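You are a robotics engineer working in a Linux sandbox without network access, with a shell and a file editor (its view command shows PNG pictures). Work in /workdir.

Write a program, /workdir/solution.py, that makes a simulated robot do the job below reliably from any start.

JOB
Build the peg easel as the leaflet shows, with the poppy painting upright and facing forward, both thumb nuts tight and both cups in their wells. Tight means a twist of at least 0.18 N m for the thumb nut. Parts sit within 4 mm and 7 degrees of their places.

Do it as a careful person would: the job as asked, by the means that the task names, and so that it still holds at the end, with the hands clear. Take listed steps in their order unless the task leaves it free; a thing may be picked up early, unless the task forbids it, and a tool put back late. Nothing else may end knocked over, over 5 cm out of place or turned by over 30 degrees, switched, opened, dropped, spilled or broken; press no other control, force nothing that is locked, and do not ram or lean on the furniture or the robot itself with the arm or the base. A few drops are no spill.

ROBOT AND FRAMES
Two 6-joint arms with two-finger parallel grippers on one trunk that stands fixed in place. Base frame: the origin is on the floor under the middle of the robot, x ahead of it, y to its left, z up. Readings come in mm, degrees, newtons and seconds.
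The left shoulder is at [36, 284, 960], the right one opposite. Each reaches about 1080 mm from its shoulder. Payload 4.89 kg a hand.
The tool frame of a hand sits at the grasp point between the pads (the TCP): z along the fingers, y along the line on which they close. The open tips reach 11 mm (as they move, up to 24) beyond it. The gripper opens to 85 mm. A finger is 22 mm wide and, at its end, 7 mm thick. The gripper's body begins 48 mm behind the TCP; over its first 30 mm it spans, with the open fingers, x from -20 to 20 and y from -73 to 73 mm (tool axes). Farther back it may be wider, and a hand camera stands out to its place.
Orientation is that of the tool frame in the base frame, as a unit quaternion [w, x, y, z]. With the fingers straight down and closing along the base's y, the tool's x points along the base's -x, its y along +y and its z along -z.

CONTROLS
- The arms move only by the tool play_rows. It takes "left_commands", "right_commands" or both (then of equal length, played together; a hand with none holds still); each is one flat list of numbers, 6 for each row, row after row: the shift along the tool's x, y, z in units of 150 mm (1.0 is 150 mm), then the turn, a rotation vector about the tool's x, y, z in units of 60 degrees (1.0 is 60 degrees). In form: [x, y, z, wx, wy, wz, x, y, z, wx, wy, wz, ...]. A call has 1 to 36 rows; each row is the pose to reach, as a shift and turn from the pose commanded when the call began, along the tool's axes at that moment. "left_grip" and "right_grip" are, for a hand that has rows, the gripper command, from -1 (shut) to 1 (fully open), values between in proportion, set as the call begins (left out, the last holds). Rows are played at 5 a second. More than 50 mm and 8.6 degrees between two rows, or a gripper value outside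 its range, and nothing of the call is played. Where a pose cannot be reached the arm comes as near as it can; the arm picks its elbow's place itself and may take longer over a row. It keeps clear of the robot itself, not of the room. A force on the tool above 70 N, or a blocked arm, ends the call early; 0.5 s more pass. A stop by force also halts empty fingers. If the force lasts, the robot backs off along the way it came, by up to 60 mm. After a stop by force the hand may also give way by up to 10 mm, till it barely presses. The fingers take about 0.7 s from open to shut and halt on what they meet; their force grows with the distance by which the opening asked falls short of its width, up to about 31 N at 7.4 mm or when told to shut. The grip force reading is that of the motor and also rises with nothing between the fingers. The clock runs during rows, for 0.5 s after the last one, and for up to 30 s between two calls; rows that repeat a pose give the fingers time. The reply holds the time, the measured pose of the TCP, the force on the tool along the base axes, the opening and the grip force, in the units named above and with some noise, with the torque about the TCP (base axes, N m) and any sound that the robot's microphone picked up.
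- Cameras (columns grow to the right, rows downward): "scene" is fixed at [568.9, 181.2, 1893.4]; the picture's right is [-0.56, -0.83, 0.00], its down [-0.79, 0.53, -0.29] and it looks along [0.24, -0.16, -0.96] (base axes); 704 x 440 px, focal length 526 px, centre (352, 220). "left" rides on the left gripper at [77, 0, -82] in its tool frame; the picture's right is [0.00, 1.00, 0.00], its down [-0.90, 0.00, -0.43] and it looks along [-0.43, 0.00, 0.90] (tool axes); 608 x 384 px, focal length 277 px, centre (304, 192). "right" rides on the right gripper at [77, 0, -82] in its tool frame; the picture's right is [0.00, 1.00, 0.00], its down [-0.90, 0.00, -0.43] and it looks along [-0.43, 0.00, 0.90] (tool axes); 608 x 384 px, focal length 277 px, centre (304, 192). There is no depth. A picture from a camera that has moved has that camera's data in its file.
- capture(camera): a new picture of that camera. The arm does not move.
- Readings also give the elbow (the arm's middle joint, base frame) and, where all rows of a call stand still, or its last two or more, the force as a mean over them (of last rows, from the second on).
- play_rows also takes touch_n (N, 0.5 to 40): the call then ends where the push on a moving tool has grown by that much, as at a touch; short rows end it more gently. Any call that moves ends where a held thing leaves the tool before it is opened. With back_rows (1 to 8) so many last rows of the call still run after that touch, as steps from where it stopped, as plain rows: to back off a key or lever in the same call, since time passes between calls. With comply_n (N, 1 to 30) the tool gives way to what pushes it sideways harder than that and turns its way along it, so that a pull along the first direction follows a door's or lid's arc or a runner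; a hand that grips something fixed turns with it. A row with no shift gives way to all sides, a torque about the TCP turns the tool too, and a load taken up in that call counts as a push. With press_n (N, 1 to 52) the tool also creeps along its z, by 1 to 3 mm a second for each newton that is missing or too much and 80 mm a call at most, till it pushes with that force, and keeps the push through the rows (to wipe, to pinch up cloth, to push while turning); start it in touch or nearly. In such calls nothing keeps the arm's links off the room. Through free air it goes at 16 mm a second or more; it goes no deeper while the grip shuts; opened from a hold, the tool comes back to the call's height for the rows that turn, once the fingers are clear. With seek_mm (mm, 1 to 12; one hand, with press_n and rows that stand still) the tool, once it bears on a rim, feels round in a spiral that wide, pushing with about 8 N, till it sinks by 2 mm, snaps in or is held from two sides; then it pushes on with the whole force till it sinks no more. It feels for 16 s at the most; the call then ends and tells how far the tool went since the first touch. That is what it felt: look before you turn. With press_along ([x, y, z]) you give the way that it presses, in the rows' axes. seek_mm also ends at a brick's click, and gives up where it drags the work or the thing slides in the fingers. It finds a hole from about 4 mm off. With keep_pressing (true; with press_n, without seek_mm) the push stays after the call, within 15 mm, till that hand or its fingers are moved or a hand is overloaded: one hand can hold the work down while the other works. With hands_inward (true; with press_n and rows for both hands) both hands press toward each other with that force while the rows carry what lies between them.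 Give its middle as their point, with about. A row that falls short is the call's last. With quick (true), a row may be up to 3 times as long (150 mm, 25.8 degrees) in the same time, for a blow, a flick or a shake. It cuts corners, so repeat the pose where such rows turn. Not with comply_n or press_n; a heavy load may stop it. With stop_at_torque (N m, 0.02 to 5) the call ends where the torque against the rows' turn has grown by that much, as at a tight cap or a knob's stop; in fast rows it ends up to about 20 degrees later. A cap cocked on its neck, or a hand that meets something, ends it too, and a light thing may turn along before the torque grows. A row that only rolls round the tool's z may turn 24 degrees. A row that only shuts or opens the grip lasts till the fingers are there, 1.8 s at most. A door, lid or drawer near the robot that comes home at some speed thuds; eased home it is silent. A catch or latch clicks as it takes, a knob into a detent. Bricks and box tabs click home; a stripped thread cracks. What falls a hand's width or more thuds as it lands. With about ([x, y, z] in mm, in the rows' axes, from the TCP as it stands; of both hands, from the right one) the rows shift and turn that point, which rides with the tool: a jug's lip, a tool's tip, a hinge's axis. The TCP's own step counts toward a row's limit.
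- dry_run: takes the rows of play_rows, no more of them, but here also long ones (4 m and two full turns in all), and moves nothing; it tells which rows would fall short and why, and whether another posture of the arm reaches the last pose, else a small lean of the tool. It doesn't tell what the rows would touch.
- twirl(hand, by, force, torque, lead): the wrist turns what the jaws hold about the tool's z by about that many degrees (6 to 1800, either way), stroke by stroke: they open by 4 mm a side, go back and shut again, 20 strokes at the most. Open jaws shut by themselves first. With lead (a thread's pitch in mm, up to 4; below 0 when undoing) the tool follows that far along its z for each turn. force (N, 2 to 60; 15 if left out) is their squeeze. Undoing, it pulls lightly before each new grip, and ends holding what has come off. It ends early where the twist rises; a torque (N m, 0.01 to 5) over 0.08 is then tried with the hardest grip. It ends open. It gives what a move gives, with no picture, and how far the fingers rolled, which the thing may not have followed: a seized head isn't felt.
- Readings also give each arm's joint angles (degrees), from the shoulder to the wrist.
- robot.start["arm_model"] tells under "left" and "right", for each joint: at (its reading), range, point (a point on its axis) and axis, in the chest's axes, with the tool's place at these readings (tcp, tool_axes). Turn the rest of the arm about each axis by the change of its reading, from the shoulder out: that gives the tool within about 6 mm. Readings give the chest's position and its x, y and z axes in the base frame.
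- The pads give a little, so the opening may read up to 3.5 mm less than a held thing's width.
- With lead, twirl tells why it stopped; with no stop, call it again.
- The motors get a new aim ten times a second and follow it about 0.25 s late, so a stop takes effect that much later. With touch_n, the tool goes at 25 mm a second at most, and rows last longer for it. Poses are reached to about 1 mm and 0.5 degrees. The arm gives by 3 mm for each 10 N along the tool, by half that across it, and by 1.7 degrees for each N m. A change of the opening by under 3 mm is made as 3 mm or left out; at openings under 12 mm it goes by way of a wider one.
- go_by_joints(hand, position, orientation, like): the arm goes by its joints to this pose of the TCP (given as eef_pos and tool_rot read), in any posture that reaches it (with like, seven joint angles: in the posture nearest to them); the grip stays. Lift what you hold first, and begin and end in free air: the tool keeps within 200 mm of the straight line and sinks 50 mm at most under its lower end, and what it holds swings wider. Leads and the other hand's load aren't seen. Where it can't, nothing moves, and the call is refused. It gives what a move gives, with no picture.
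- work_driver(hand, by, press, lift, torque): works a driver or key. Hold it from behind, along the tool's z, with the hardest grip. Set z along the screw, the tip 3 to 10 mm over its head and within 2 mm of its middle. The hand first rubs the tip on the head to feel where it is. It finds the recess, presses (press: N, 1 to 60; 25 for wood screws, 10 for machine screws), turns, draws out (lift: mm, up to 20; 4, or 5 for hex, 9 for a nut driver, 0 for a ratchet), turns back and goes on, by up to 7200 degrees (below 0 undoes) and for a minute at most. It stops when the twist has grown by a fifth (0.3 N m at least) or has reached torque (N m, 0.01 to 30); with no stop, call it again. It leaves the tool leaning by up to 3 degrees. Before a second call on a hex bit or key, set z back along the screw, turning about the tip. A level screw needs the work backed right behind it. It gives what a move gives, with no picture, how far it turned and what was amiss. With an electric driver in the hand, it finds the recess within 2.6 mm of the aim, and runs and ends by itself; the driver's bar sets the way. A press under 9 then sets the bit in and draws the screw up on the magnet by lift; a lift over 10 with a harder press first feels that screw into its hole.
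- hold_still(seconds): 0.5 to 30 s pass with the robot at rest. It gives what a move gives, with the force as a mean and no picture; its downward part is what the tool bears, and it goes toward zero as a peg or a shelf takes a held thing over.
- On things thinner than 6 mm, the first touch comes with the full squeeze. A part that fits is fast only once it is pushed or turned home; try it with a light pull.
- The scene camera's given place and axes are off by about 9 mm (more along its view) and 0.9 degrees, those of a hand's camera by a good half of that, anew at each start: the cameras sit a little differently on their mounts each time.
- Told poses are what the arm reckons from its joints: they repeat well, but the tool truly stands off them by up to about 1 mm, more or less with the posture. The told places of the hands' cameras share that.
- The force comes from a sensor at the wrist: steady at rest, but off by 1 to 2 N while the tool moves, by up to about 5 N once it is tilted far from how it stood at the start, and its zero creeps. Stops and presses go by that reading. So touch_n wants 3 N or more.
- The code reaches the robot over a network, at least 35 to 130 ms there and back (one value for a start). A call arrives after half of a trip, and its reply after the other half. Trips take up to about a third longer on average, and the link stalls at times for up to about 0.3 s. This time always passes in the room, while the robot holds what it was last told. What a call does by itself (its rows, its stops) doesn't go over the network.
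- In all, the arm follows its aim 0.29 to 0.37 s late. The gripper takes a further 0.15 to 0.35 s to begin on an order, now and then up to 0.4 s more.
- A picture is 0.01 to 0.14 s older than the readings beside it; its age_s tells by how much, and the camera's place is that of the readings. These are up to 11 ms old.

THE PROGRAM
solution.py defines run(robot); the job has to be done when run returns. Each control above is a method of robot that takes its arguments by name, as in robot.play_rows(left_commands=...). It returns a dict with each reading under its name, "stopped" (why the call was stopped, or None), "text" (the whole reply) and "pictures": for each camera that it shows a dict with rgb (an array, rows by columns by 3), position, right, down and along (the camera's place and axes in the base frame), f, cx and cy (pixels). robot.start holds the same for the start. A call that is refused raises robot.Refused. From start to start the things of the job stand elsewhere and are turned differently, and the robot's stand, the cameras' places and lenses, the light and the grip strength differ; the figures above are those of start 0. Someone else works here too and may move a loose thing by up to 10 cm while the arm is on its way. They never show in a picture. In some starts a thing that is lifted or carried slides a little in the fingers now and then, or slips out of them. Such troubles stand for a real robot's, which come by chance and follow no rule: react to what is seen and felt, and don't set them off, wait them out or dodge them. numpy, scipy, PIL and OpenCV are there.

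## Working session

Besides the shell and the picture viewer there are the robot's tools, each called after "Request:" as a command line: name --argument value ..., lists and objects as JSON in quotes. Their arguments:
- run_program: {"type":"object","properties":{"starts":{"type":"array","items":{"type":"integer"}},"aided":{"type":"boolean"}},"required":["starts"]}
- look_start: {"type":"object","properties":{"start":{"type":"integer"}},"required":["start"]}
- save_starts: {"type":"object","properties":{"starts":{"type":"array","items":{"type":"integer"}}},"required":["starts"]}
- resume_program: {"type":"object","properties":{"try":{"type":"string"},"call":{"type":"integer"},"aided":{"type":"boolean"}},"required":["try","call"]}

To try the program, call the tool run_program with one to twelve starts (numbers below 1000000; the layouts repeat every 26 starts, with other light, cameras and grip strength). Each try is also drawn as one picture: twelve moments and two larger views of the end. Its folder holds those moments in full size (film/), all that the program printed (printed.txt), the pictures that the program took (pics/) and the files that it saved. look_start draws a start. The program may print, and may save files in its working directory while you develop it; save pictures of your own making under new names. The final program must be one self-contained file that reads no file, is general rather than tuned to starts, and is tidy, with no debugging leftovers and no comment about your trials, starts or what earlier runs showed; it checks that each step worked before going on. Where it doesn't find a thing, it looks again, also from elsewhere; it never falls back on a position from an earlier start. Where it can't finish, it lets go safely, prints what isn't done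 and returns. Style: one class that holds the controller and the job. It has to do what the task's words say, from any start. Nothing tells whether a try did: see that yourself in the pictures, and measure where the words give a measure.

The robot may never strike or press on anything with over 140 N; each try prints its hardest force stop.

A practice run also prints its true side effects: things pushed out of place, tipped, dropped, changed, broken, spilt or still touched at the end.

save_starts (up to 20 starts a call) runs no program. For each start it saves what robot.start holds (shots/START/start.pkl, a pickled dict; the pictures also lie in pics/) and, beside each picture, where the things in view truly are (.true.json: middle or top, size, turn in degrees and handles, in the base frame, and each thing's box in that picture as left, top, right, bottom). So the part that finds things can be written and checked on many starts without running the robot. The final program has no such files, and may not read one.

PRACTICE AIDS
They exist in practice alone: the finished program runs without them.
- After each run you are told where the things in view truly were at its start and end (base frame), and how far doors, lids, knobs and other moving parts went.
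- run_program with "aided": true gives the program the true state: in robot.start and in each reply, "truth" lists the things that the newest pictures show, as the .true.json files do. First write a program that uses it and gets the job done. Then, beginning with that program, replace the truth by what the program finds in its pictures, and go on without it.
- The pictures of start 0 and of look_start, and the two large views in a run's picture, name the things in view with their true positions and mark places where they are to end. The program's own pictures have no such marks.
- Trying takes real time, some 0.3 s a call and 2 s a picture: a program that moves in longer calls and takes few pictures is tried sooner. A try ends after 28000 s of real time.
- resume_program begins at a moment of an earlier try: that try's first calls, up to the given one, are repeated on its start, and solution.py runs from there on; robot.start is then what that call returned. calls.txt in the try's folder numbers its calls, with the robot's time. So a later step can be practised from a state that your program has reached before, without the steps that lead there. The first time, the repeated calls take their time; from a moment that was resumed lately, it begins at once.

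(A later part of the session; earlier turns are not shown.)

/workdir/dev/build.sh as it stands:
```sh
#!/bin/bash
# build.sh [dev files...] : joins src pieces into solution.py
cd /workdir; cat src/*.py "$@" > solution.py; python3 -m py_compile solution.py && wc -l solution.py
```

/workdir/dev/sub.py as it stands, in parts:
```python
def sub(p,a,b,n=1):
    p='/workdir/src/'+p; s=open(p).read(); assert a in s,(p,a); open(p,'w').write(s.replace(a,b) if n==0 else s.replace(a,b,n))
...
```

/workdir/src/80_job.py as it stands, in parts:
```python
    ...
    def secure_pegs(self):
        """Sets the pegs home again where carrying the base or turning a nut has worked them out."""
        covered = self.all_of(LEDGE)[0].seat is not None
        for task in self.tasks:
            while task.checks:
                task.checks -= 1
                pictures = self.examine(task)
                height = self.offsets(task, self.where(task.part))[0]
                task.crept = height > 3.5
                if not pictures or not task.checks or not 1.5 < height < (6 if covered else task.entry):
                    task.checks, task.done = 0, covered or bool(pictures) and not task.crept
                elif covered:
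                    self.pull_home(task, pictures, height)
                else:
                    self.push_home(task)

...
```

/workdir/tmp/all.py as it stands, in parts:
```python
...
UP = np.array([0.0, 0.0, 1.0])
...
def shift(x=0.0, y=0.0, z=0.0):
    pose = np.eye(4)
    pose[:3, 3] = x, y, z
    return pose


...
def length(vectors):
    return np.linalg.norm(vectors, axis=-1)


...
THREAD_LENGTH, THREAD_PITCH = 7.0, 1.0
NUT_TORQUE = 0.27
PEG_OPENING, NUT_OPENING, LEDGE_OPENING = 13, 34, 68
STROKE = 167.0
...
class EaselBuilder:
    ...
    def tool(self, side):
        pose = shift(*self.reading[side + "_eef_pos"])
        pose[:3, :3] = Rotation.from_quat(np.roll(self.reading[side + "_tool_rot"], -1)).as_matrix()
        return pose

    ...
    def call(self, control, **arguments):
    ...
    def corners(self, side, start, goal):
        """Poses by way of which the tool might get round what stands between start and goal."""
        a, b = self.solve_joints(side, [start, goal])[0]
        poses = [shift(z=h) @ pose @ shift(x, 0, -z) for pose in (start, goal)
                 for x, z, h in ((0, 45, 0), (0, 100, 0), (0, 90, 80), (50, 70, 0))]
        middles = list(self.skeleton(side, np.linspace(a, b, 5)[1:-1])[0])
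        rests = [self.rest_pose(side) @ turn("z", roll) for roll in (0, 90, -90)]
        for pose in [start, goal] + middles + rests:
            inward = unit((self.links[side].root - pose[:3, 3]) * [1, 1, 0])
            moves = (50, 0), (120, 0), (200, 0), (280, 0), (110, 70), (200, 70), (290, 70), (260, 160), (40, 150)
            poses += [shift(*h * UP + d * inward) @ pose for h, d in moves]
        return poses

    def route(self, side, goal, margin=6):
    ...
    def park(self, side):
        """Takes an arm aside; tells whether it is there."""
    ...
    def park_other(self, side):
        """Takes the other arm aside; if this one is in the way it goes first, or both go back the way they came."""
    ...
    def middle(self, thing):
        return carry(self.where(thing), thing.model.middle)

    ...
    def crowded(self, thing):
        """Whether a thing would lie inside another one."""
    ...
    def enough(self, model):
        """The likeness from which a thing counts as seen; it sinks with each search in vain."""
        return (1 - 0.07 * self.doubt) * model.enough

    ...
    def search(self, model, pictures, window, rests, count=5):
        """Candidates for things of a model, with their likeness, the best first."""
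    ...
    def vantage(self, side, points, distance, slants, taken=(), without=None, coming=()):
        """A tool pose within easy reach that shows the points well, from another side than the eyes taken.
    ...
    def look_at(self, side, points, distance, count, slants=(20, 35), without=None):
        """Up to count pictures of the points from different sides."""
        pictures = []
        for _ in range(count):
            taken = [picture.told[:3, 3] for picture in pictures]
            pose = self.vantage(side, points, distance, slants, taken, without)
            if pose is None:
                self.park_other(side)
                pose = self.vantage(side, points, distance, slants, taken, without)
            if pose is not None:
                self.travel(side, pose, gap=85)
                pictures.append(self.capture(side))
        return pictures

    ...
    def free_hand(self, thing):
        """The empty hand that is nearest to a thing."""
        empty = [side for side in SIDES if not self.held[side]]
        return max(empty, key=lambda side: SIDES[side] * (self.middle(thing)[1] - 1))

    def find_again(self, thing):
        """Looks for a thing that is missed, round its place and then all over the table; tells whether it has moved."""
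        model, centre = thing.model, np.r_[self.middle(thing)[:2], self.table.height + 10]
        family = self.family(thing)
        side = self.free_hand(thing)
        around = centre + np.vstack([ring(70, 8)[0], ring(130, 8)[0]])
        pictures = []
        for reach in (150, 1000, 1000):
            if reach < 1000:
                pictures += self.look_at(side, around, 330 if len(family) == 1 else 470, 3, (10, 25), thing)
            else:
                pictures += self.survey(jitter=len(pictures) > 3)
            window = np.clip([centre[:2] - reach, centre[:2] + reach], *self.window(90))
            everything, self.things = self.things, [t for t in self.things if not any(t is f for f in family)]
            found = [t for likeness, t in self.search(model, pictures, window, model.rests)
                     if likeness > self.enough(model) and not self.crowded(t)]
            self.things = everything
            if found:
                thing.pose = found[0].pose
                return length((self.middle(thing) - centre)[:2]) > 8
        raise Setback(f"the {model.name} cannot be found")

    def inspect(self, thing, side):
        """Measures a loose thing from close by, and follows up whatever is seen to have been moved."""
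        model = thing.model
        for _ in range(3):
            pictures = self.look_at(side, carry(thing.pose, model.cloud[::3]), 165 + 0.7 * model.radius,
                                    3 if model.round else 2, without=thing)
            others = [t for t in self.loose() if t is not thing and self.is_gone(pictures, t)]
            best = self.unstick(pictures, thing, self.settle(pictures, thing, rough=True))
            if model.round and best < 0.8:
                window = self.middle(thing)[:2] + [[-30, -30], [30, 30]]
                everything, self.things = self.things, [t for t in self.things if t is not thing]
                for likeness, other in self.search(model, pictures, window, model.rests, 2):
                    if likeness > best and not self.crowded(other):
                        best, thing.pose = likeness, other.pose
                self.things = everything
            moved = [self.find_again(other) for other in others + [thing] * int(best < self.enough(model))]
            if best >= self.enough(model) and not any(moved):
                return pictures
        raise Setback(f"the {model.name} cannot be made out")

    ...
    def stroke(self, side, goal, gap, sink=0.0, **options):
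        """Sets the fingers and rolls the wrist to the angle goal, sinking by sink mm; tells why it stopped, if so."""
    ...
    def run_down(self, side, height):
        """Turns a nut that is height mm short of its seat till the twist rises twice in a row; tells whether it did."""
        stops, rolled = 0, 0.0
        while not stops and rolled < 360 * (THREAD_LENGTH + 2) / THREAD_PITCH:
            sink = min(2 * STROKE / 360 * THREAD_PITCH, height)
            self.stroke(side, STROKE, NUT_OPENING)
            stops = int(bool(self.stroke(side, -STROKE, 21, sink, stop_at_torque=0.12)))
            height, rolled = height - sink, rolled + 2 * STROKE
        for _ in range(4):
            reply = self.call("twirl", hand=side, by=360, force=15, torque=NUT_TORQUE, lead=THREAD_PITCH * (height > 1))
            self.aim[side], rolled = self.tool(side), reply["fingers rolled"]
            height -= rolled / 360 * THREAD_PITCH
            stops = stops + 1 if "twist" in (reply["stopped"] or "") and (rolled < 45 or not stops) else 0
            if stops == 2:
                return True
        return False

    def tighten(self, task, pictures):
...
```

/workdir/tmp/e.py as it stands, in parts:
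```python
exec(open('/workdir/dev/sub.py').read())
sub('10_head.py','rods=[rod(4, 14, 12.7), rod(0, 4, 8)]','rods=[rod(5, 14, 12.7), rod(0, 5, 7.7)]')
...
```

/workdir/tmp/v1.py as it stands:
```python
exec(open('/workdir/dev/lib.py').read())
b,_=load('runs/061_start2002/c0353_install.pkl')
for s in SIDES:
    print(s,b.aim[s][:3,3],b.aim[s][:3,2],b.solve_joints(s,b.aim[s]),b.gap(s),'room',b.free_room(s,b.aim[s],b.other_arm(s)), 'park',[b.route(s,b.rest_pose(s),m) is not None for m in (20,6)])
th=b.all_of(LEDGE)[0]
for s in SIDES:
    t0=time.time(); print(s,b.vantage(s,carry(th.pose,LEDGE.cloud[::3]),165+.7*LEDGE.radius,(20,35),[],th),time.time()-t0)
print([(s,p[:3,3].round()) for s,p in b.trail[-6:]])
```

```bash
cd /workdir; export OMP_NUM_THREADS=1 OPENBLAS_NUM_THREADS=1; cat dev/sub.py; cat > tmp/e1.py <<'E'
exec(open('/workdir/dev/sub.py').read())
sub('20_arm','''            poses += [shift(*h * UP + d * inward) @ pose for h, d in moves]
        return poses
''','''            poses += [shift(*h * UP + d * inward) @ pose for h, d in moves]
        return poses + [pose for hand, pose in self.trail if hand == side][-4:]
''')
sub('50_look','''            if pose is None:
                self.park_other(side)
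                pose = self.vantage(side, points, distance, slants, taken, without)
            if pose is not None:
''','''            if pose is None:
                self.park_other(side)
                pose = self.vantage(side, points, distance, slants, taken, without)
            if pose is None and not pictures and self.park(side):
                pose = self.vantage(side, points, distance, slants, taken, without)
            if pose is not None:
''')
sub('50_look','''    def find_again(self, thing):
''','''    def candidates(self, thing, pictures, window, count):
        """Where in the window a known thing may be instead: pairs of likeness and pose, the best first."""
        everything, family = self.things, self.family(thing)
        self.things = [t for t in everything if not any(t is member for member in family)]
        try:
            found = self.search(thing.model, pictures, window, thing.model.rests, count) if pictures else []
            return [(likeness, t.pose) for likeness, t in found if not self.crowded(t)]
        finally:
            self.things = everything

    def find_again(self, thing):
''')
sub('50_look','''        family = self.family(thing)
        side = self.free_hand(thing)
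''','''        side, distance = self.free_hand(thing), 330 if len(self.family(thing)) == 1 else 470
''')
sub('50_look','''around, 330 if len(family) == 1 else 470, 3,''','''around, distance, 3,''')
sub('50_look','''            everything, self.things = self.things, [t for t in self.things if not any(t is f for f in family)]
            found = [t for likeness, t in self.search(model, pictures, window, model.rests)
                     if likeness > self.enough(model) and not self.crowded(t)]
            self.things = everything
            if found:
                thing.pose = found[0].pose
                return length((self.middle(thing) - centre)[:2]) > 8
''','''            for likeness, pose in self.candidates(thing, pictures, window, 5):
                if likeness > self.enough(model):
                    thing.pose = pose
                    return length((self.middle(thing) - centre)[:2]) > 8
''')
sub('50_look','''                everything, self.things = self.things, [t for t in self.things if t is not thing]
                for likeness, other in self.search(model, pictures, window, model.rests, 2):
                    if likeness > best and not self.crowded(other):
                        best, thing.pose = likeness, other.pose
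                self.things = everything
''','''                for likeness, pose in self.candidates(thing, pictures, window, 2):
                    if likeness > best:
                        best, thing.pose = likeness, pose
''')
sub('77_nut','''        stops, rolled = 0, 0.0
        while not stops and rolled < 360 * (THREAD_LENGTH + 2) / THREAD_PITCH:
            sink = min(2 * STROKE / 360 * THREAD_PITCH, height)
            self.stroke(side, STROKE, NUT_OPENING)
            stops = int(bool(self.stroke(side, -STROKE, 21, sink, stop_at_torque=0.12)))
            height, rolled = height - sink, rolled + 2 * STROKE
        for _ in range(4):
            reply = self.call("twirl", hand=side, by=360, force=15, torque=NUT_TORQUE, lead=THREAD_PITCH * (height > 1))
            self.aim[side], rolled = self.tool(side), reply["fingers rolled"]
            height -= rolled / 360 * THREAD_PITCH
            stops = stops + 1 if "twist" in (reply["stopped"] or "") and (rolled < 45 or not stops) else 0
            if stops == 2:
                return True
        return False
''','''        lead = 2 * STROKE / 360 * THREAD_PITCH
        for _ in range(int((THREAD_LENGTH + 3) / lead)):
            self.stroke(side, STROKE, NUT_OPENING)
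            stopped = self.stroke(side, -STROKE, 21, min(lead, height), stop_at_torque=0.12)
            height = max(height - lead, 0)
            if stopped:
                break
        for torque in NUT_TORQUES:
            reply = self.call("twirl", hand=side, by=90, force=15, torque=torque)
            self.aim[side] = self.tool(side)
            if "twist" in (reply["stopped"] or ""):
                return height < 1.5
        return False
''')
sub('77_nut','''        """Turns a nut that is height mm short of its seat till the twist rises twice in a row; tells whether it did."""
''','''        """Turns a nut down that is height mm short of its seat; tells whether it came tight there.

        Weak fingers slip on it before the first of the torques is reached, so the next ones ask for less.
        """
''')
sub('10_head','NUT_TORQUE = 0.27','NUT_TORQUES = 0.27, 0.24, 0.22')
sub('80_job','task.crept = height > 3.5','task.crept = not pictures or height > 3.5')
E
python3 tmp/e1.py; grep -n "NUT_TORQUE" src/*.py; python3 tmp/v1.py; sed -n 66,84p src/80_job.py
```

```text
def sub(p,a,b,n=1):
    p='/workdir/src/'+p; s=open(p).read(); assert a in s,(p,a); open(p,'w').write(s.replace(a,b) if n==0 else s.replace(a,b,n))
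def swap(p,start,end,new):
    p='/workdir/src/'+p; s=open(p).read(); a=s.index(start); b=s.index(end,a+1) if end else len(s); open(p,'w').write(s[:a]+new+s[b:])
src/10_head.py:339:NUT_TORQUE = 0.27
src/77_nut.py:102:            reply = self.call("twirl", hand=side, by=360, force=15, torque=NUT_TORQUE, lead=THREAD_PITCH * (height > 1))
left [ 500.  470. 1040.] [-0. -0. -1.] (array([-24.13,  -7.74, 112.38, 104.64,  90.  , -24.13]), array(358.54)) 85.0 room 281.57020333351056 park [True, True]
right [781.71 -33.81 916.88] [-0.08 -0.41 -0.91] (array([ 24.56,  65.72,  20.24,  71.17, 109.94, 127.27]), array(9.69)) 85.0 room 16.656800463611773 park [False, False]
left [[   0.59   -0.24    0.77  723.16]
 [   0.09   -0.93   -0.36 -149.58]
 [   0.8     0.29   -0.53  842.95]
 [   0.      0.      0.      1.  ]] 1.172114372253418
right None 2.6881821155548096
[('right', array([ 720.,  -87., 1067.])), ('right', array([ 738., -105., 1037.])), ('left', array([731., 134., 863.])), ('right', array([ 758., -131.,  898.])), ('right', array([ 797.,  -79., 1068.])), ('right', array([ 720.,  -68., 1117.]))]
            else:
                height, misses = self.offsets(task, thing.pose)
                if height < task.entry + 30 and length(misses).max() < 8:
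                    self.book(task, thing, 0.0)
                else:
                    self.lose(thing)
                self.draw_back(side, thing.width + 12)

    def recover(self, task, keep):
        """After a setback: frees the hands and looks where things are."""
        self.let_go(task, keep)
        for side in SIDES:
            if not self.held[side]:
                self.park(side)
        self.inspect(self.base, self.free_hand(self.base))
        while self.lost:
            self.find_again(self.lost[-1])
            self.lost.pop()
Traceback (most recent call last):
  File "/workdir/tmp/e1.py", line 2, in <module>
    sub('20_arm','''            poses += [shift(*h * UP + d * inward) @ pose for h, d in moves]
    ~~~^^^^^^^^^^^^^^^^^^^^^^^^^^^^^^^^^^^^^^^^^^^^^^^^^^^^^^^^^^^^^^^^^^^^^^^^^^^^^^^^^^^^^^^^
  File "<string>", line 2, in sub
FileNotFoundError: [Errno 2] No such file or directory: '/workdir/src/20_arm'
```

```bash
cd /workdir; export OMP_NUM_THREADS=1 OPENBLAS_NUM_THREADS=1; sed -i -E "s/sub\('([0-9]+_[a-z]+)',/sub('\1.py',/; s/by=90, force=15, torque=torque\)/by=90, force=15, torque=torque, lead=0.0)/" tmp/e1.py; python3 tmp/e1.py; grep -n "NUT_TORQUE" src/*.py; python3 tmp/v1.py; awk 'length>120' src/*.py; grep -n "twirl" runs/061_start1001/calls.txt | head -3; sed -n 578,600p runs/061_start1001/calls.txt; ls runs/061_start1001/*.pkl; cat dev/tx.py dev/t1.py
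```

```text
src/10_head.py:339:NUT_TORQUES = 0.27, 0.24, 0.22
src/77_nut.py:105:        for torque in NUT_TORQUES:
left [ 500.  470. 1040.] [-0. -0. -1.] (array([-24.13,  -7.74, 112.38, 104.64,  90.  , -24.13]), array(358.54)) 85.0 room 281.57020333351056 park [True, True]
right [781.71 -33.81 916.88] [-0.08 -0.41 -0.91] (array([ 24.56,  65.72,  20.24,  71.17, 109.94, 127.27]), array(9.69)) 85.0 room 16.656800463611773 park [False, True]
left [[   0.59   -0.24    0.77  723.16]
 [   0.09   -0.93   -0.36 -149.58]
 [   0.8     0.29   -0.53  842.95]
 [   0.      0.      0.      1.  ]] 1.0797069072723389
right [[   0.76    0.64   -0.13  859.76]
 [   0.63   -0.77   -0.11 -187.61]
 [  -0.17   -0.     -0.99  910.85]
 [   0.      0.      0.      1.  ]] 0.1722700595855713
[('right', array([ 720.,  -87., 1067.])), ('right', array([ 738., -105., 1037.])), ('left', array([731., 134., 863.])), ('right', array([ 758., -131.,  898.])), ('right', array([ 797.,  -79., 1068.])), ('right', array([ 720.,  -68., 1117.]))]
596:596 1218.6 s twirl
597:597 1235.6 s twirl
598:598 1252.8 s twirl
578 1133.6 s play_rows
579 1134.9 s play_rows
580 1136.0 s play_rows
581 1137.8 s play_rows
582 1140.1 s play_rows
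583 1146.0 s play_rows
584 1150.2 s play_rows
585 1155.7 s play_rows
586 1159.8 s play_rows
587 1165.3 s play_rows
588 1169.3 s play_rows
589 1175.0 s play_rows
590 1179.1 s play_rows
591 1183.3 s play_rows
592 1187.4 s play_rows
593 1194.7 s play_rows
594 1199.0 s play_rows
595 1202.7 s play_rows
596 1218.6 s twirl
597 1235.6 s twirl
598 1252.8 s twirl
599 1269.4 s twirl
600 1271.1 s play_rows
runs/061_start1001/c0028_move.pkl
runs/061_start1001/c0028_stock.pkl
runs/061_start1001/c0052_install.pkl
runs/061_start1001/c0090_install.pkl
runs/061_start1001/c0141_install.pkl
runs/061_start1001/c0199_install.pkl
runs/061_start1001/c0266_move.pkl
runs/061_start1001/c0317_install.pkl
runs/061_start1001/c0372_install.pkl
runs/061_start1001/c0421_install.pkl
runs/061_start1001/c0461_install.pkl
runs/061_start1001/c0509_install.pkl
runs/061_start1001/c0677_install.pkl
runs/061_start1001/c0883_recover.pkl
runs/061_start1001/c0931_install.pkl
runs/061_start1001/c0970_install.pkl

def wake(robot, path):
    b = EaselBuilder(robot); reading = b.reading; restore(b, path); b.reading = reading; b.doubt = 0
    b.aim = {s: b.tool(s) for s in SIDES}
    return b
def truths(b):
    T = {}
    for t in b.reading.get('truth', []): T.setdefault(t['name'], []).append(t)
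    return T
def probe(b, side, tag=''):
    p = b.capture(side); b.fit_easel([p]) if 0 else 0
    T = truths(b); out = []
    M = inverse(b.base.pose @ MAST @ shift(z=-SOCKET_DEPTH))
    for n in ('easel peg', 'easel upright', 'canvas ledge', 'easel base', 'thumb nut'):
        for t in sorted(T.get(n, []), key=lambda t: t['centre'][1]):
            c = carry(M, t['centre'])
            if abs(c[0]) < 100: out.append(f"{n.split()[-1][:3]} {c.round(1)} {t['yaw']:.0f}/{t['tilt']}")
    log('PROBE', tag, ' | '.join(out)); return p
def prep():
    pass

def run(robot):
    b = wake(robot, CHECK)
    for t in b.tasks: t.unseen = t.checks = t.crept = 0
    b.doubt_pegs()
    b.secure_pegs()
    log([t.done for t in b.tasks], [t.crept for t in b.tasks])
CHECK = '/workdir/runs/041_start59/c0913_install.pkl'
```

```bash
cd /workdir; for s in 1027 2009 2005 2010; do echo "## $s"; grep -E "inspect.*upright|grasp .* upright|last look upright|SETBACK|found upright|FIND AGAIN upright|DRAG" runs/061_start$s/log.txt | cut -c1-200; done; ls runs/061_start2009 | grep -i upright
```

```text
## 1027
[62] inspect left upright [812.49 303.28 753.87] yaw -89.9 tilt 90.0 like 0.84 2
[62] grasp left upright cost 1.8 open 34 tip [ 0.    2.1  62.91] z [ 0.    0.95 -0.31] x [ 0.   -0.31 -0.95] 
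[66]   last look upright [0.97 0.81 0.88] points 105
[109] inspect left upright [812.62 247.81 754.83] yaw -89.9 tilt 90.0 like 0.86 2
[109] grasp left upright cost 1.5 open 34 tip [ 0.    2.1  62.91] z [ 0.    0.95 -0.31] x [ 0.   -0.31 -0.95] 
[113]   last look upright [0.97 0.89 0.88] points 105
[118] SETBACK in grasp : the fingers missed the upright
[132] FIND AGAIN upright [818.16 252.44 761.03] yaw -89.3 tilt 93.2
[138]   found upright [782.04 300.11 753.43] yaw -88.4 tilt 90.1
[143] inspect left upright [782.87 300.2  753.99] yaw -88.3 tilt 90.1 like 0.84 2
[143] grasp left upright cost 1.5 open 34 tip [ 0.    2.1  62.91] z [ 0.    0.95 -0.31] x [ 0.   -0.31 -0.95] 
[146]   last look upright [0.97 0.85 0.88] points 105
## 2009
[57] inspect left upright [861.95 304.12 754.34] yaw -90.0 tilt 90.0 like 0.82 2
[57] grasp left upright cost 1.9 open 34 tip [ 0.    2.1  62.91] z [ 0.    0.95 -0.31] x [ 0.   -0.31 -0.95] 
[61]   last look upright [0.97 0.82 0.9 ] points 103
[89] grasp right upright cost 1.0 open 30 tip [ 0.    2.1  62.91] z [ 0.    0.95 -0.31] x [ 0.   -0.31 -0.95] 
[94]   last look upright [0.83 0.66 0.81] points 83
[113] inspect left upright [863.1  248.02 754.24] yaw -90.0 tilt 90.0 like 0.83 2
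[113] grasp left upright cost 1.7 open 34 tip [ 0.    2.1  62.91] z [ 0.    0.95 -0.31] x [ 0.   -0.31 -0.95] 
[117]   last look upright [0.97 0.9  0.86] points 103
[122] SETBACK in grasp : the fingers missed the upright
[136] FIND AGAIN upright [861.86 245.1  762.42] yaw -88.6 tilt 88.3
[142]   found upright [830.16 299.19 754.84] yaw -88.5 tilt 89.8
[147] inspect left upright [829.38 299.28 754.46] yaw -88.4 tilt 90.0 like 0.85 2
[147] grasp left upright cost 1.6 open 34 tip [ 0.    2.1  62.91] z [ 0.    0.95 -0.31] x [ 0.   -0.31 -0.95] 
[150]   last look upright [0.97 0.86 0.89] points 105
## 2005
[55] inspect left upright [814.44 202.57 752.57] yaw -90.0 tilt 90.1 like 0.9 2
[55] grasp left upright cost 1.9 open 34 tip [ 0.    2.1  62.91] z [ 0.    0.95 -0.31] x [ 0.   -0.31 -0.95] 
[62]   last look upright [0.97 0.92 0.87] points 103
[111] inspect left upright [814.62 147.09 754.65] yaw -89.9 tilt 89.8 like 0.85 2
[111] grasp left upright cost 1.6 open 34 tip [ 0.    2.1  62.91] z [ 0.    0.95 -0.31] x [ 0.   -0.31 -0.95] 
[115]   last look upright [0.   0.88 0.88] points 103
[115] SETBACK in grasp : the upright is no longer where it was
[129] FIND AGAIN upright [819.61 144.89 754.94] yaw -89.1 tilt 89.7
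[136]   found upright [813.78 203.62 752.31] yaw -85.5 tilt 90.6
[141] inspect left upright [813.6  203.1  754.25] yaw -85.6 tilt 90.1 like 0.89 2
[141] grasp left upright cost 1.6 open 34 tip [ 0.    2.1  62.91] z [ 0.    0.95 -0.31] x [ 0.   -0.31 -0.95] 
[147]   last look upright [0.97 0.92 0.86] points 103
## 2010
[90] inspect left upright [816.97 102.81 751.56] yaw -84.5 tilt 90.7 like 0.73 2
[90] DRAG upright [816.97 102.81 751.56] yaw -84.5 tilt 90.7 ('left', np.float64(10.5), array([-19.62,   3.9 ,   0.  ]), array([ 0.,  0., -1.]))
[108] inspect left upright [822.27  50.83 754.98] yaw -84.5 tilt 89.6 like 0.87 2
[108] grasp left upright cost 2.1 open 34 tip [ 0.    2.1  62.91] z [ 0.    0.95 -0.31] x [ 0.   -0.31 -0.95] 
[112]   last look upright [0.32 0.95 0.86] points 111
[112] SETBACK in grasp : the upright is no longer where it was
[124] FIND AGAIN upright [822.53  48.32 752.63] yaw -84.4 tilt 90.3
[131]   found upright [796.09  66.07 755.57] yaw -84.4 tilt 89.9
[135] inspect left upright [799.21 109.33 753.76] yaw -84.5 tilt 89.9 like 0.83 2
[135] grasp left upright cost 3.8 open 27 tip [ 0.    2.1  62.91] z [ 0.    0.95 -0.31] x [ 0.   -0.31 -0.95] 
[141]   last look upright [0.93 0.84 0.85] points 88
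[178] inspect left upright [796.07  65.99 754.24] yaw -84.3 tilt 89.9 like 0.91 2
[178] grasp left upright cost 1.8 open 34 tip [ 0.    2.1  62.91] z [ 0.    0.95 -0.31] x [ 0.   -0.31 -0.95] 
[182]   last look upright [0.93 0.95 0.89] points 109
o0057_inspect_upright.jpg
o0113_inspect_upright.jpg
o0147_inspect_upright.jpg
```

```bash
cd /workdir; sed -n 345,442p src/10_head.py; sed -n 1,72p src/20_arm.py
```

```text
ON_END = [turn("y", 90), turn("y", -90)]

BASE = shape(
    "base",
    [box((-110, -19, -44.5), (110, 19, 0), MAST), box((-110, -102.5, 16), (110, -54.5, 30))]
    + [box((x - 10.6, -102, 0), (x + 10.6, 102, 16)) for x in (-89.8, 89.8)],
    holes=[square_hole(MAST @ shift(x), 20.7, 16.6) for x in (-60, 60)]
    + [round_hole(shift(x, -78.5, 30), 34.6) for x in (-45, 45)])
UPRIGHT = shape(
    "upright", [box((-10, -8, 0), (10, 8, 240))], [rod(240, 270, 2.5)],
    [round_hole(turn("x", 90 * s) @ shift(0, 56 * s, 8), 7) for s in (1, -1)],
    rests=[turn("x", -90), turn("y", 90)], lays=[turn("y", 90)], twins=[EYE, turn("z", 180)])
LEDGE = shape(
    "ledge", [box((-110, -27, 0), (110, 27, 20)), box((-110, -27, 20), (110, -17.5, 29))],
    holes=[square_hole(shift(x, 11, z) @ turn("x", a), 20.7, 16.6) for x in (-60, 60) for z, a in ((20, 0), (0, 180))],
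    rests=[EYE, turn("x", 169), turn("x", 90), turn("x", -90)], lays=ON_END)
HOLDER = shape(
    "holder", [box((-80, -27, 9), (80, 27, 23)), box((-80, -27, 0), (80, -19.5, 9)), box((-80, 20, 0), (80, 27, 9))],
    holes=[square_hole(shift(x, 11, z) @ turn("x", a), 20.7, 16.6) for x in (-60, 60) for z, a in ((23, 0), (9, 180))],
    rests=[turn("x", a) for a in (0, 180, 90, -90)], lays=ON_END)
RAIL = shape(
    "rail", [box((-80, -12, 0), (80, 12, 16))],
    holes=[round_hole(shift(x, 0, z) @ turn("x", a), 8.6) for x in (-60, 60) for z, a in ((16, 0), (0, 180))],
    rests=[EYE, turn("x", 90)], lays=ON_END, twins=[EYE, turn("z", 180)])
PAINTING = shape("painting", [box((-90, -8, 0), (90, 8, 130))], colour="canvas", enough=0.35)
PEG = shape("peg", rods=[rod(0, PEG_HEAD, 7.7), rod(-23.5, 0, 2.7), rod(-26, -23.5, 1.7)],
            rests=[turn("y", 90), EYE, turn("y", 180)], twins=ALL_ROUND, colour="red", enough=0.5)
NUT = shape("nut", rods=[rod(5, 14, 12.7), rod(0, 5, 7.7)],
            holes=[round_hole(shift(z=14), 6), round_hole(turn("x", 180), 7.8)],
            rests=[EYE, turn("y", 40), turn("y", 90), turn("y", 180)], lays=[turn("y", 90)], twins=ALL_ROUND,
            colour="brass", enough=0.48)
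CUP = shape("cup", rods=[rod(0, 30, 16.6)], holes=[round_hole(shift(z=30), 34.1)],
            rests=[EYE, turn("y", 20), turn("y", 90)], lays=[turn("y", 90)], twins=ALL_ROUND, colour="metal",
            enough=0.55)
BLOCK = shape("peg block", [box((-40.5, -13, 0), (40.5, 13, 30))],
              holes=[round_hole(shift(x, 0, 30), 7) for x in (-27, 27)], enough=0.6)
RACK = shape("rack", [box((-60, y - 6, 0), (60, y + 6, 20)) for y in (-15, 15)])
BOARD = shape("parts board", [box((-150, -130, 0), (150, 130, BOARD_THICKNESS)),
                              box((140, -130, BOARD_THICKNESS), (150, 130, 18))], colour="board", enough=0.58)
STOCK = [(BASE, 1), (BOARD, 2), (LEDGE, 1), (HOLDER, 1), (PAINTING, 1), (UPRIGHT, 2), (RAIL, 1), (BLOCK, 1),
         (CUP, 2), (NUT, 2), (PEG, 2)]

BASE.grasps = (pinches(MAST, 38, 30, {0: 0}, leaning(0, 15, 30))
               + pinches(shift(0, -78.5, 30), 48, 20, {0: 1}, leaning(0, 15, 30, 45)))
UPRIGHT.grasps = pinches(frame([0, -8, 0], [0, -1, 0], [-1, 0, 0]), 20, 13.5,
                         {65: 0, 80: 0.3, 100: 0.8, 120: 1.5}, leaning(0, 8, 18, 30, each=0.02))
UPRIGHT.grasps += pinches(frame([10, 0, 0], [1, 0, 0], [0, -1, 0]), 16, 16,
                          {80: 2, 110: 2.5}, leaning(0, 20, 40, each=0.02))
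for end in (1, -1):
    LEDGE.grasps += pinches(shift(z=20), 54, 17.5, {95 * end: 0}, {end * t: 0.01 * t for t in (20, 30, 40)})
LEDGE.grasps += pinches(shift(z=20), 54, 17.5, {0: 0}, leaning(0, 20))
HOLDER.grasps = pinches(shift(z=23), 54, 20, {0: 0, -15: 0.5, 15: 0.5}, leaning(0, 10, 20, 30))
RAIL.grasps = pinches(shift(z=16), 24, 13.5, {0: 0, -20: 0.5, 20: 0.5}, leaning(0, 15, 30))
for bar, faces in (
        (LEDGE, [(0, 20, 0, 54, 17), (0, 0, 180, 54, 16), (-27, 14.5, 90, 29, 20), (27, 10, -90, 20, 20)]),
        (HOLDER, [(0, 23, 0, 54, 20), (0, 0, 180, 54, 20), (-27, 11.5, 90, 23, 20), (27, 11.5, -90, 23, 20)]),
        (RAIL, [(0, 16, 0, 24, 13.5), (-12, 8, 90, 16, 20)])):
    for (y, z, roll, width, depth), end in product(faces, (1, -1)):
        bar.grasps += pinches(shift(0, y, z) @ turn("x", roll), width, depth,
                              {end * (bar.cloud[:, 0].max() - 25): 4}, {end * 45: 0})
PAINTING.grasps = pinches(shift(z=130), 16, 17, {0: 0, -15: 0.5, 15: 0.5}, leaning(0, 10, 20, 30))
for tilt in (0, 20, 40, 55, 65, 80):
    PEG.grasps += pinch([min(11 * np.cos(np.radians(tilt)) - 6, 0.5) * (tilt > 45) - 2 * (25 < tilt < 45), 0, 3.5],
                        tilt, 16, cost=0.015 * tilt)
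for off, depth in product((0, -5, 5), (6, 4)):
    PEG.grasps += pinch([off, -4, -depth], 0, 44, turn("x", 90), cost=5 - depth / 2)
for (spot, width), tilt in product(((9, 16), (3, 16), (-3, 16), (-13, 5.4)), (70, 90, 110)):
    PEG.grasps += pinch([11 * abs(np.cos(np.radians(tilt))) - 5.5, 0, spot], tilt, width, cost=3 - spot / 15)
PEG.grasps += pinch([-3, 0, 8], 130, 16, cost=3)
NUT.grasps = pinch([0, 0, 3], 0, 26) + pinch([-8, 0, 9], 90, 26, cost=2) + pinch([0, 0, 11.5], 180, 26, cost=2)
for tilt, point in ((25, [-3, 0, 7.2]), (45, [-3, 0, 10.3]), (55, [-3, 0, 11.5]), (135, [-3, 0, 4])):
    NUT.grasps += pinch(point, tilt, 26, cost=1)
NUT_GRASP = pinch([0, 0, 5], 0, 26)[0].pose
for tilt in (0, 10, 20, 35, 50):
    sin = np.sin(np.radians(tilt))
    CUP.grasps += pinch([-8 * sin, 0, 14 + 8 * sin], tilt, 34, cost=0.03 * tilt)
for tilt, point in ((40, [-5, 0, 12]), (90, [-7, 0, 15]), (130, [-6, 0, 13]), (140, [-5, 0, 14]), (180, [0, 0, 16])):
    CUP.grasps += pinch(point, tilt, 34, cost=2)


# ---------------------------------------------------------------- pictures

def project(picture, lens, points):
    """Pixels and depths of points, seen from the pose lens."""
    local = (np.asarray(points, float) - lens[:3, 3]) @ lens[:3, :3]
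    return picture.centre + picture.f * local[..., :2] / np.maximum(local[..., 2:], 1), local[..., 2]


def balanced(rgb, gains):
    """A picture with its colours scaled; burnt-out red or blue is made up from the other two."""
    image = np.float32(rgb * gains)
    guess = image[..., 1:2] ** 1.5 / np.sqrt(image[..., ::-1] + 1)
    return np.minimum(np.where(rgb > 250, np.maximum(image, guess), image), 255)


def sample(image, pixels):
    pixels = np.float32(pixels)
    return cv2.remap(image, pixels[..., 0], pixels[..., 1], cv2.INTER_CUBIC, borderMode=cv2.BORDER_REPLICATE)


def blobs(image, radius):
    """By how much each cell outshines all pairs of opposite cells this far away: lines and edges get nothing."""
    padded, (rows, columns) = np.pad(image, radius, mode="edge"), image.shape
    around = np.array([padded[i:i + rows, j:j + columns] for i, j, _ in np.int32(ring(radius, 24)[0] + radius + 0.5)])
    return image - np.minimum(around[:12], around[12:]).max(0)


class Setback(Exception):
    """A step did not work out."""


TROUBLES = Setback, ArithmeticError, LookupError, ValueError, cv2.error


class EaselBuilder:
    def __init__(self, robot):
        self.robot = robot
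        self.reading = dict(robot.start)
        self.random = np.random.default_rng(0)
        self.links = {side: self.measure_links(side) for side in SIDES}
        self.aim = {side: self.tool(side) for side in SIDES}
        self.trim = {side: EYE for side in SIDES}
        self.mount = {side: EYE for side in SIDES}
        self.gains = {side: np.ones(3) for side in SIDES}
        self.held = {side: None for side in SIDES}
        self.things, self.lost, self.trail = [], [], []
        self.base = self.site = self.yaw = None
        self.doubt = self.berth = 0
        self.tasks = self.leaflet()
        self.table = Record(height=740.0, near=None, far=None)

    # ------------------------------------------------------------ kinematics

    def measure_links(self, side):
        model = self.robot.start["arm_model"][side]
        point, across = np.array(model["point"], float), np.array(model["axis"][1], float)
        flat = point - np.outer(point @ across, across)
        down = np.array(model["tool_axes"][2], float)
        wrist = point[5] + unit(model["axis"][5]) * (unit(model["axis"][5]) @ (point[6] - point[5]))
        return Record(root=point[0] + self.robot.start["chest position"], upper=length(flat[3] - flat[1]),
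                      fore=length(flat[4] - flat[3]), offset=(wrist - point[0]) @ across,
                      wrist=length(wrist - point[5]), hand=(model["tcp"] - wrist) @ down,
                      limits=np.delete(np.array(model["range"], float), 2, axis=0))

    def solve_joints(self, side, poses):
        """Joint angles for tool poses, and how many mm of reach are to spare (negative: out of reach)."""
        arm, sign = self.links[side], SIDES[side]
        poses = np.asarray(poses)
        x, z = poses[..., :3, 0], poses[..., :3, 2]
        wrist = poses[..., :3, 3] - arm.hand * z - arm.root
        heading = np.arctan2(wrist[..., 1], wrist[..., 0])
        heading = heading - np.arcsin(np.clip(arm.offset / length(wrist[..., :2]), -1, 1))
        ahead = np.stack([np.cos(heading), np.sin(heading), 0 * heading], -1)
        across = np.cross(UP, ahead)
        link = unit(np.cross(z, across))
        end = wrist - arm.wrist * link
        out, up = (end * ahead).sum(-1), end[..., 2]
        span = np.hypot(out, up)
        elbow = np.arccos(np.clip((span ** 2 - arm.upper ** 2 - arm.fore ** 2) / (2 * arm.upper * arm.fore), -1, 1))
        shoulder = np.arctan2(out, up) - np.arctan2(arm.fore * np.sin(elbow), arm.upper + arm.fore * np.cos(elbow))
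        pitch = shoulder + elbow + np.pi / 2 - np.arctan2((link * ahead).sum(-1), link[..., 2])
        swing = np.arccos(np.clip(-sign * (z * across).sum(-1), -1, 1))
        roll = -sign * np.arctan2((np.cross(x, link) * z).sum(-1), -(link * x).sum(-1))
        joints = np.degrees(np.stack([-sign * heading, shoulder, elbow, pitch, swing, roll], -1))
        joints[..., 3] = (joints[..., 3] + 75) % 360 - 75
        allowed = ((joints > arm.limits[:, 0] + 2.5) & (joints < arm.limits[:, 1] - 2.5)).all(-1)
        allowed &= (joints[..., 2] < 145) & (joints[..., 3] > 25) & (joints[..., 4] > 24) & (joints[..., 4] < 140)
        return joints, np.where(allowed, arm.upper + arm.fore - span - 3, -99.0)

    def skeleton(self, side, joints):
```

```bash
cd /workdir; cp -r src tmp/src_bak7; dev/build.sh dev/trace.py; python3 -m pyflakes solution.py 2>/dev/null | head -5
```

```text
2601 solution.py
```

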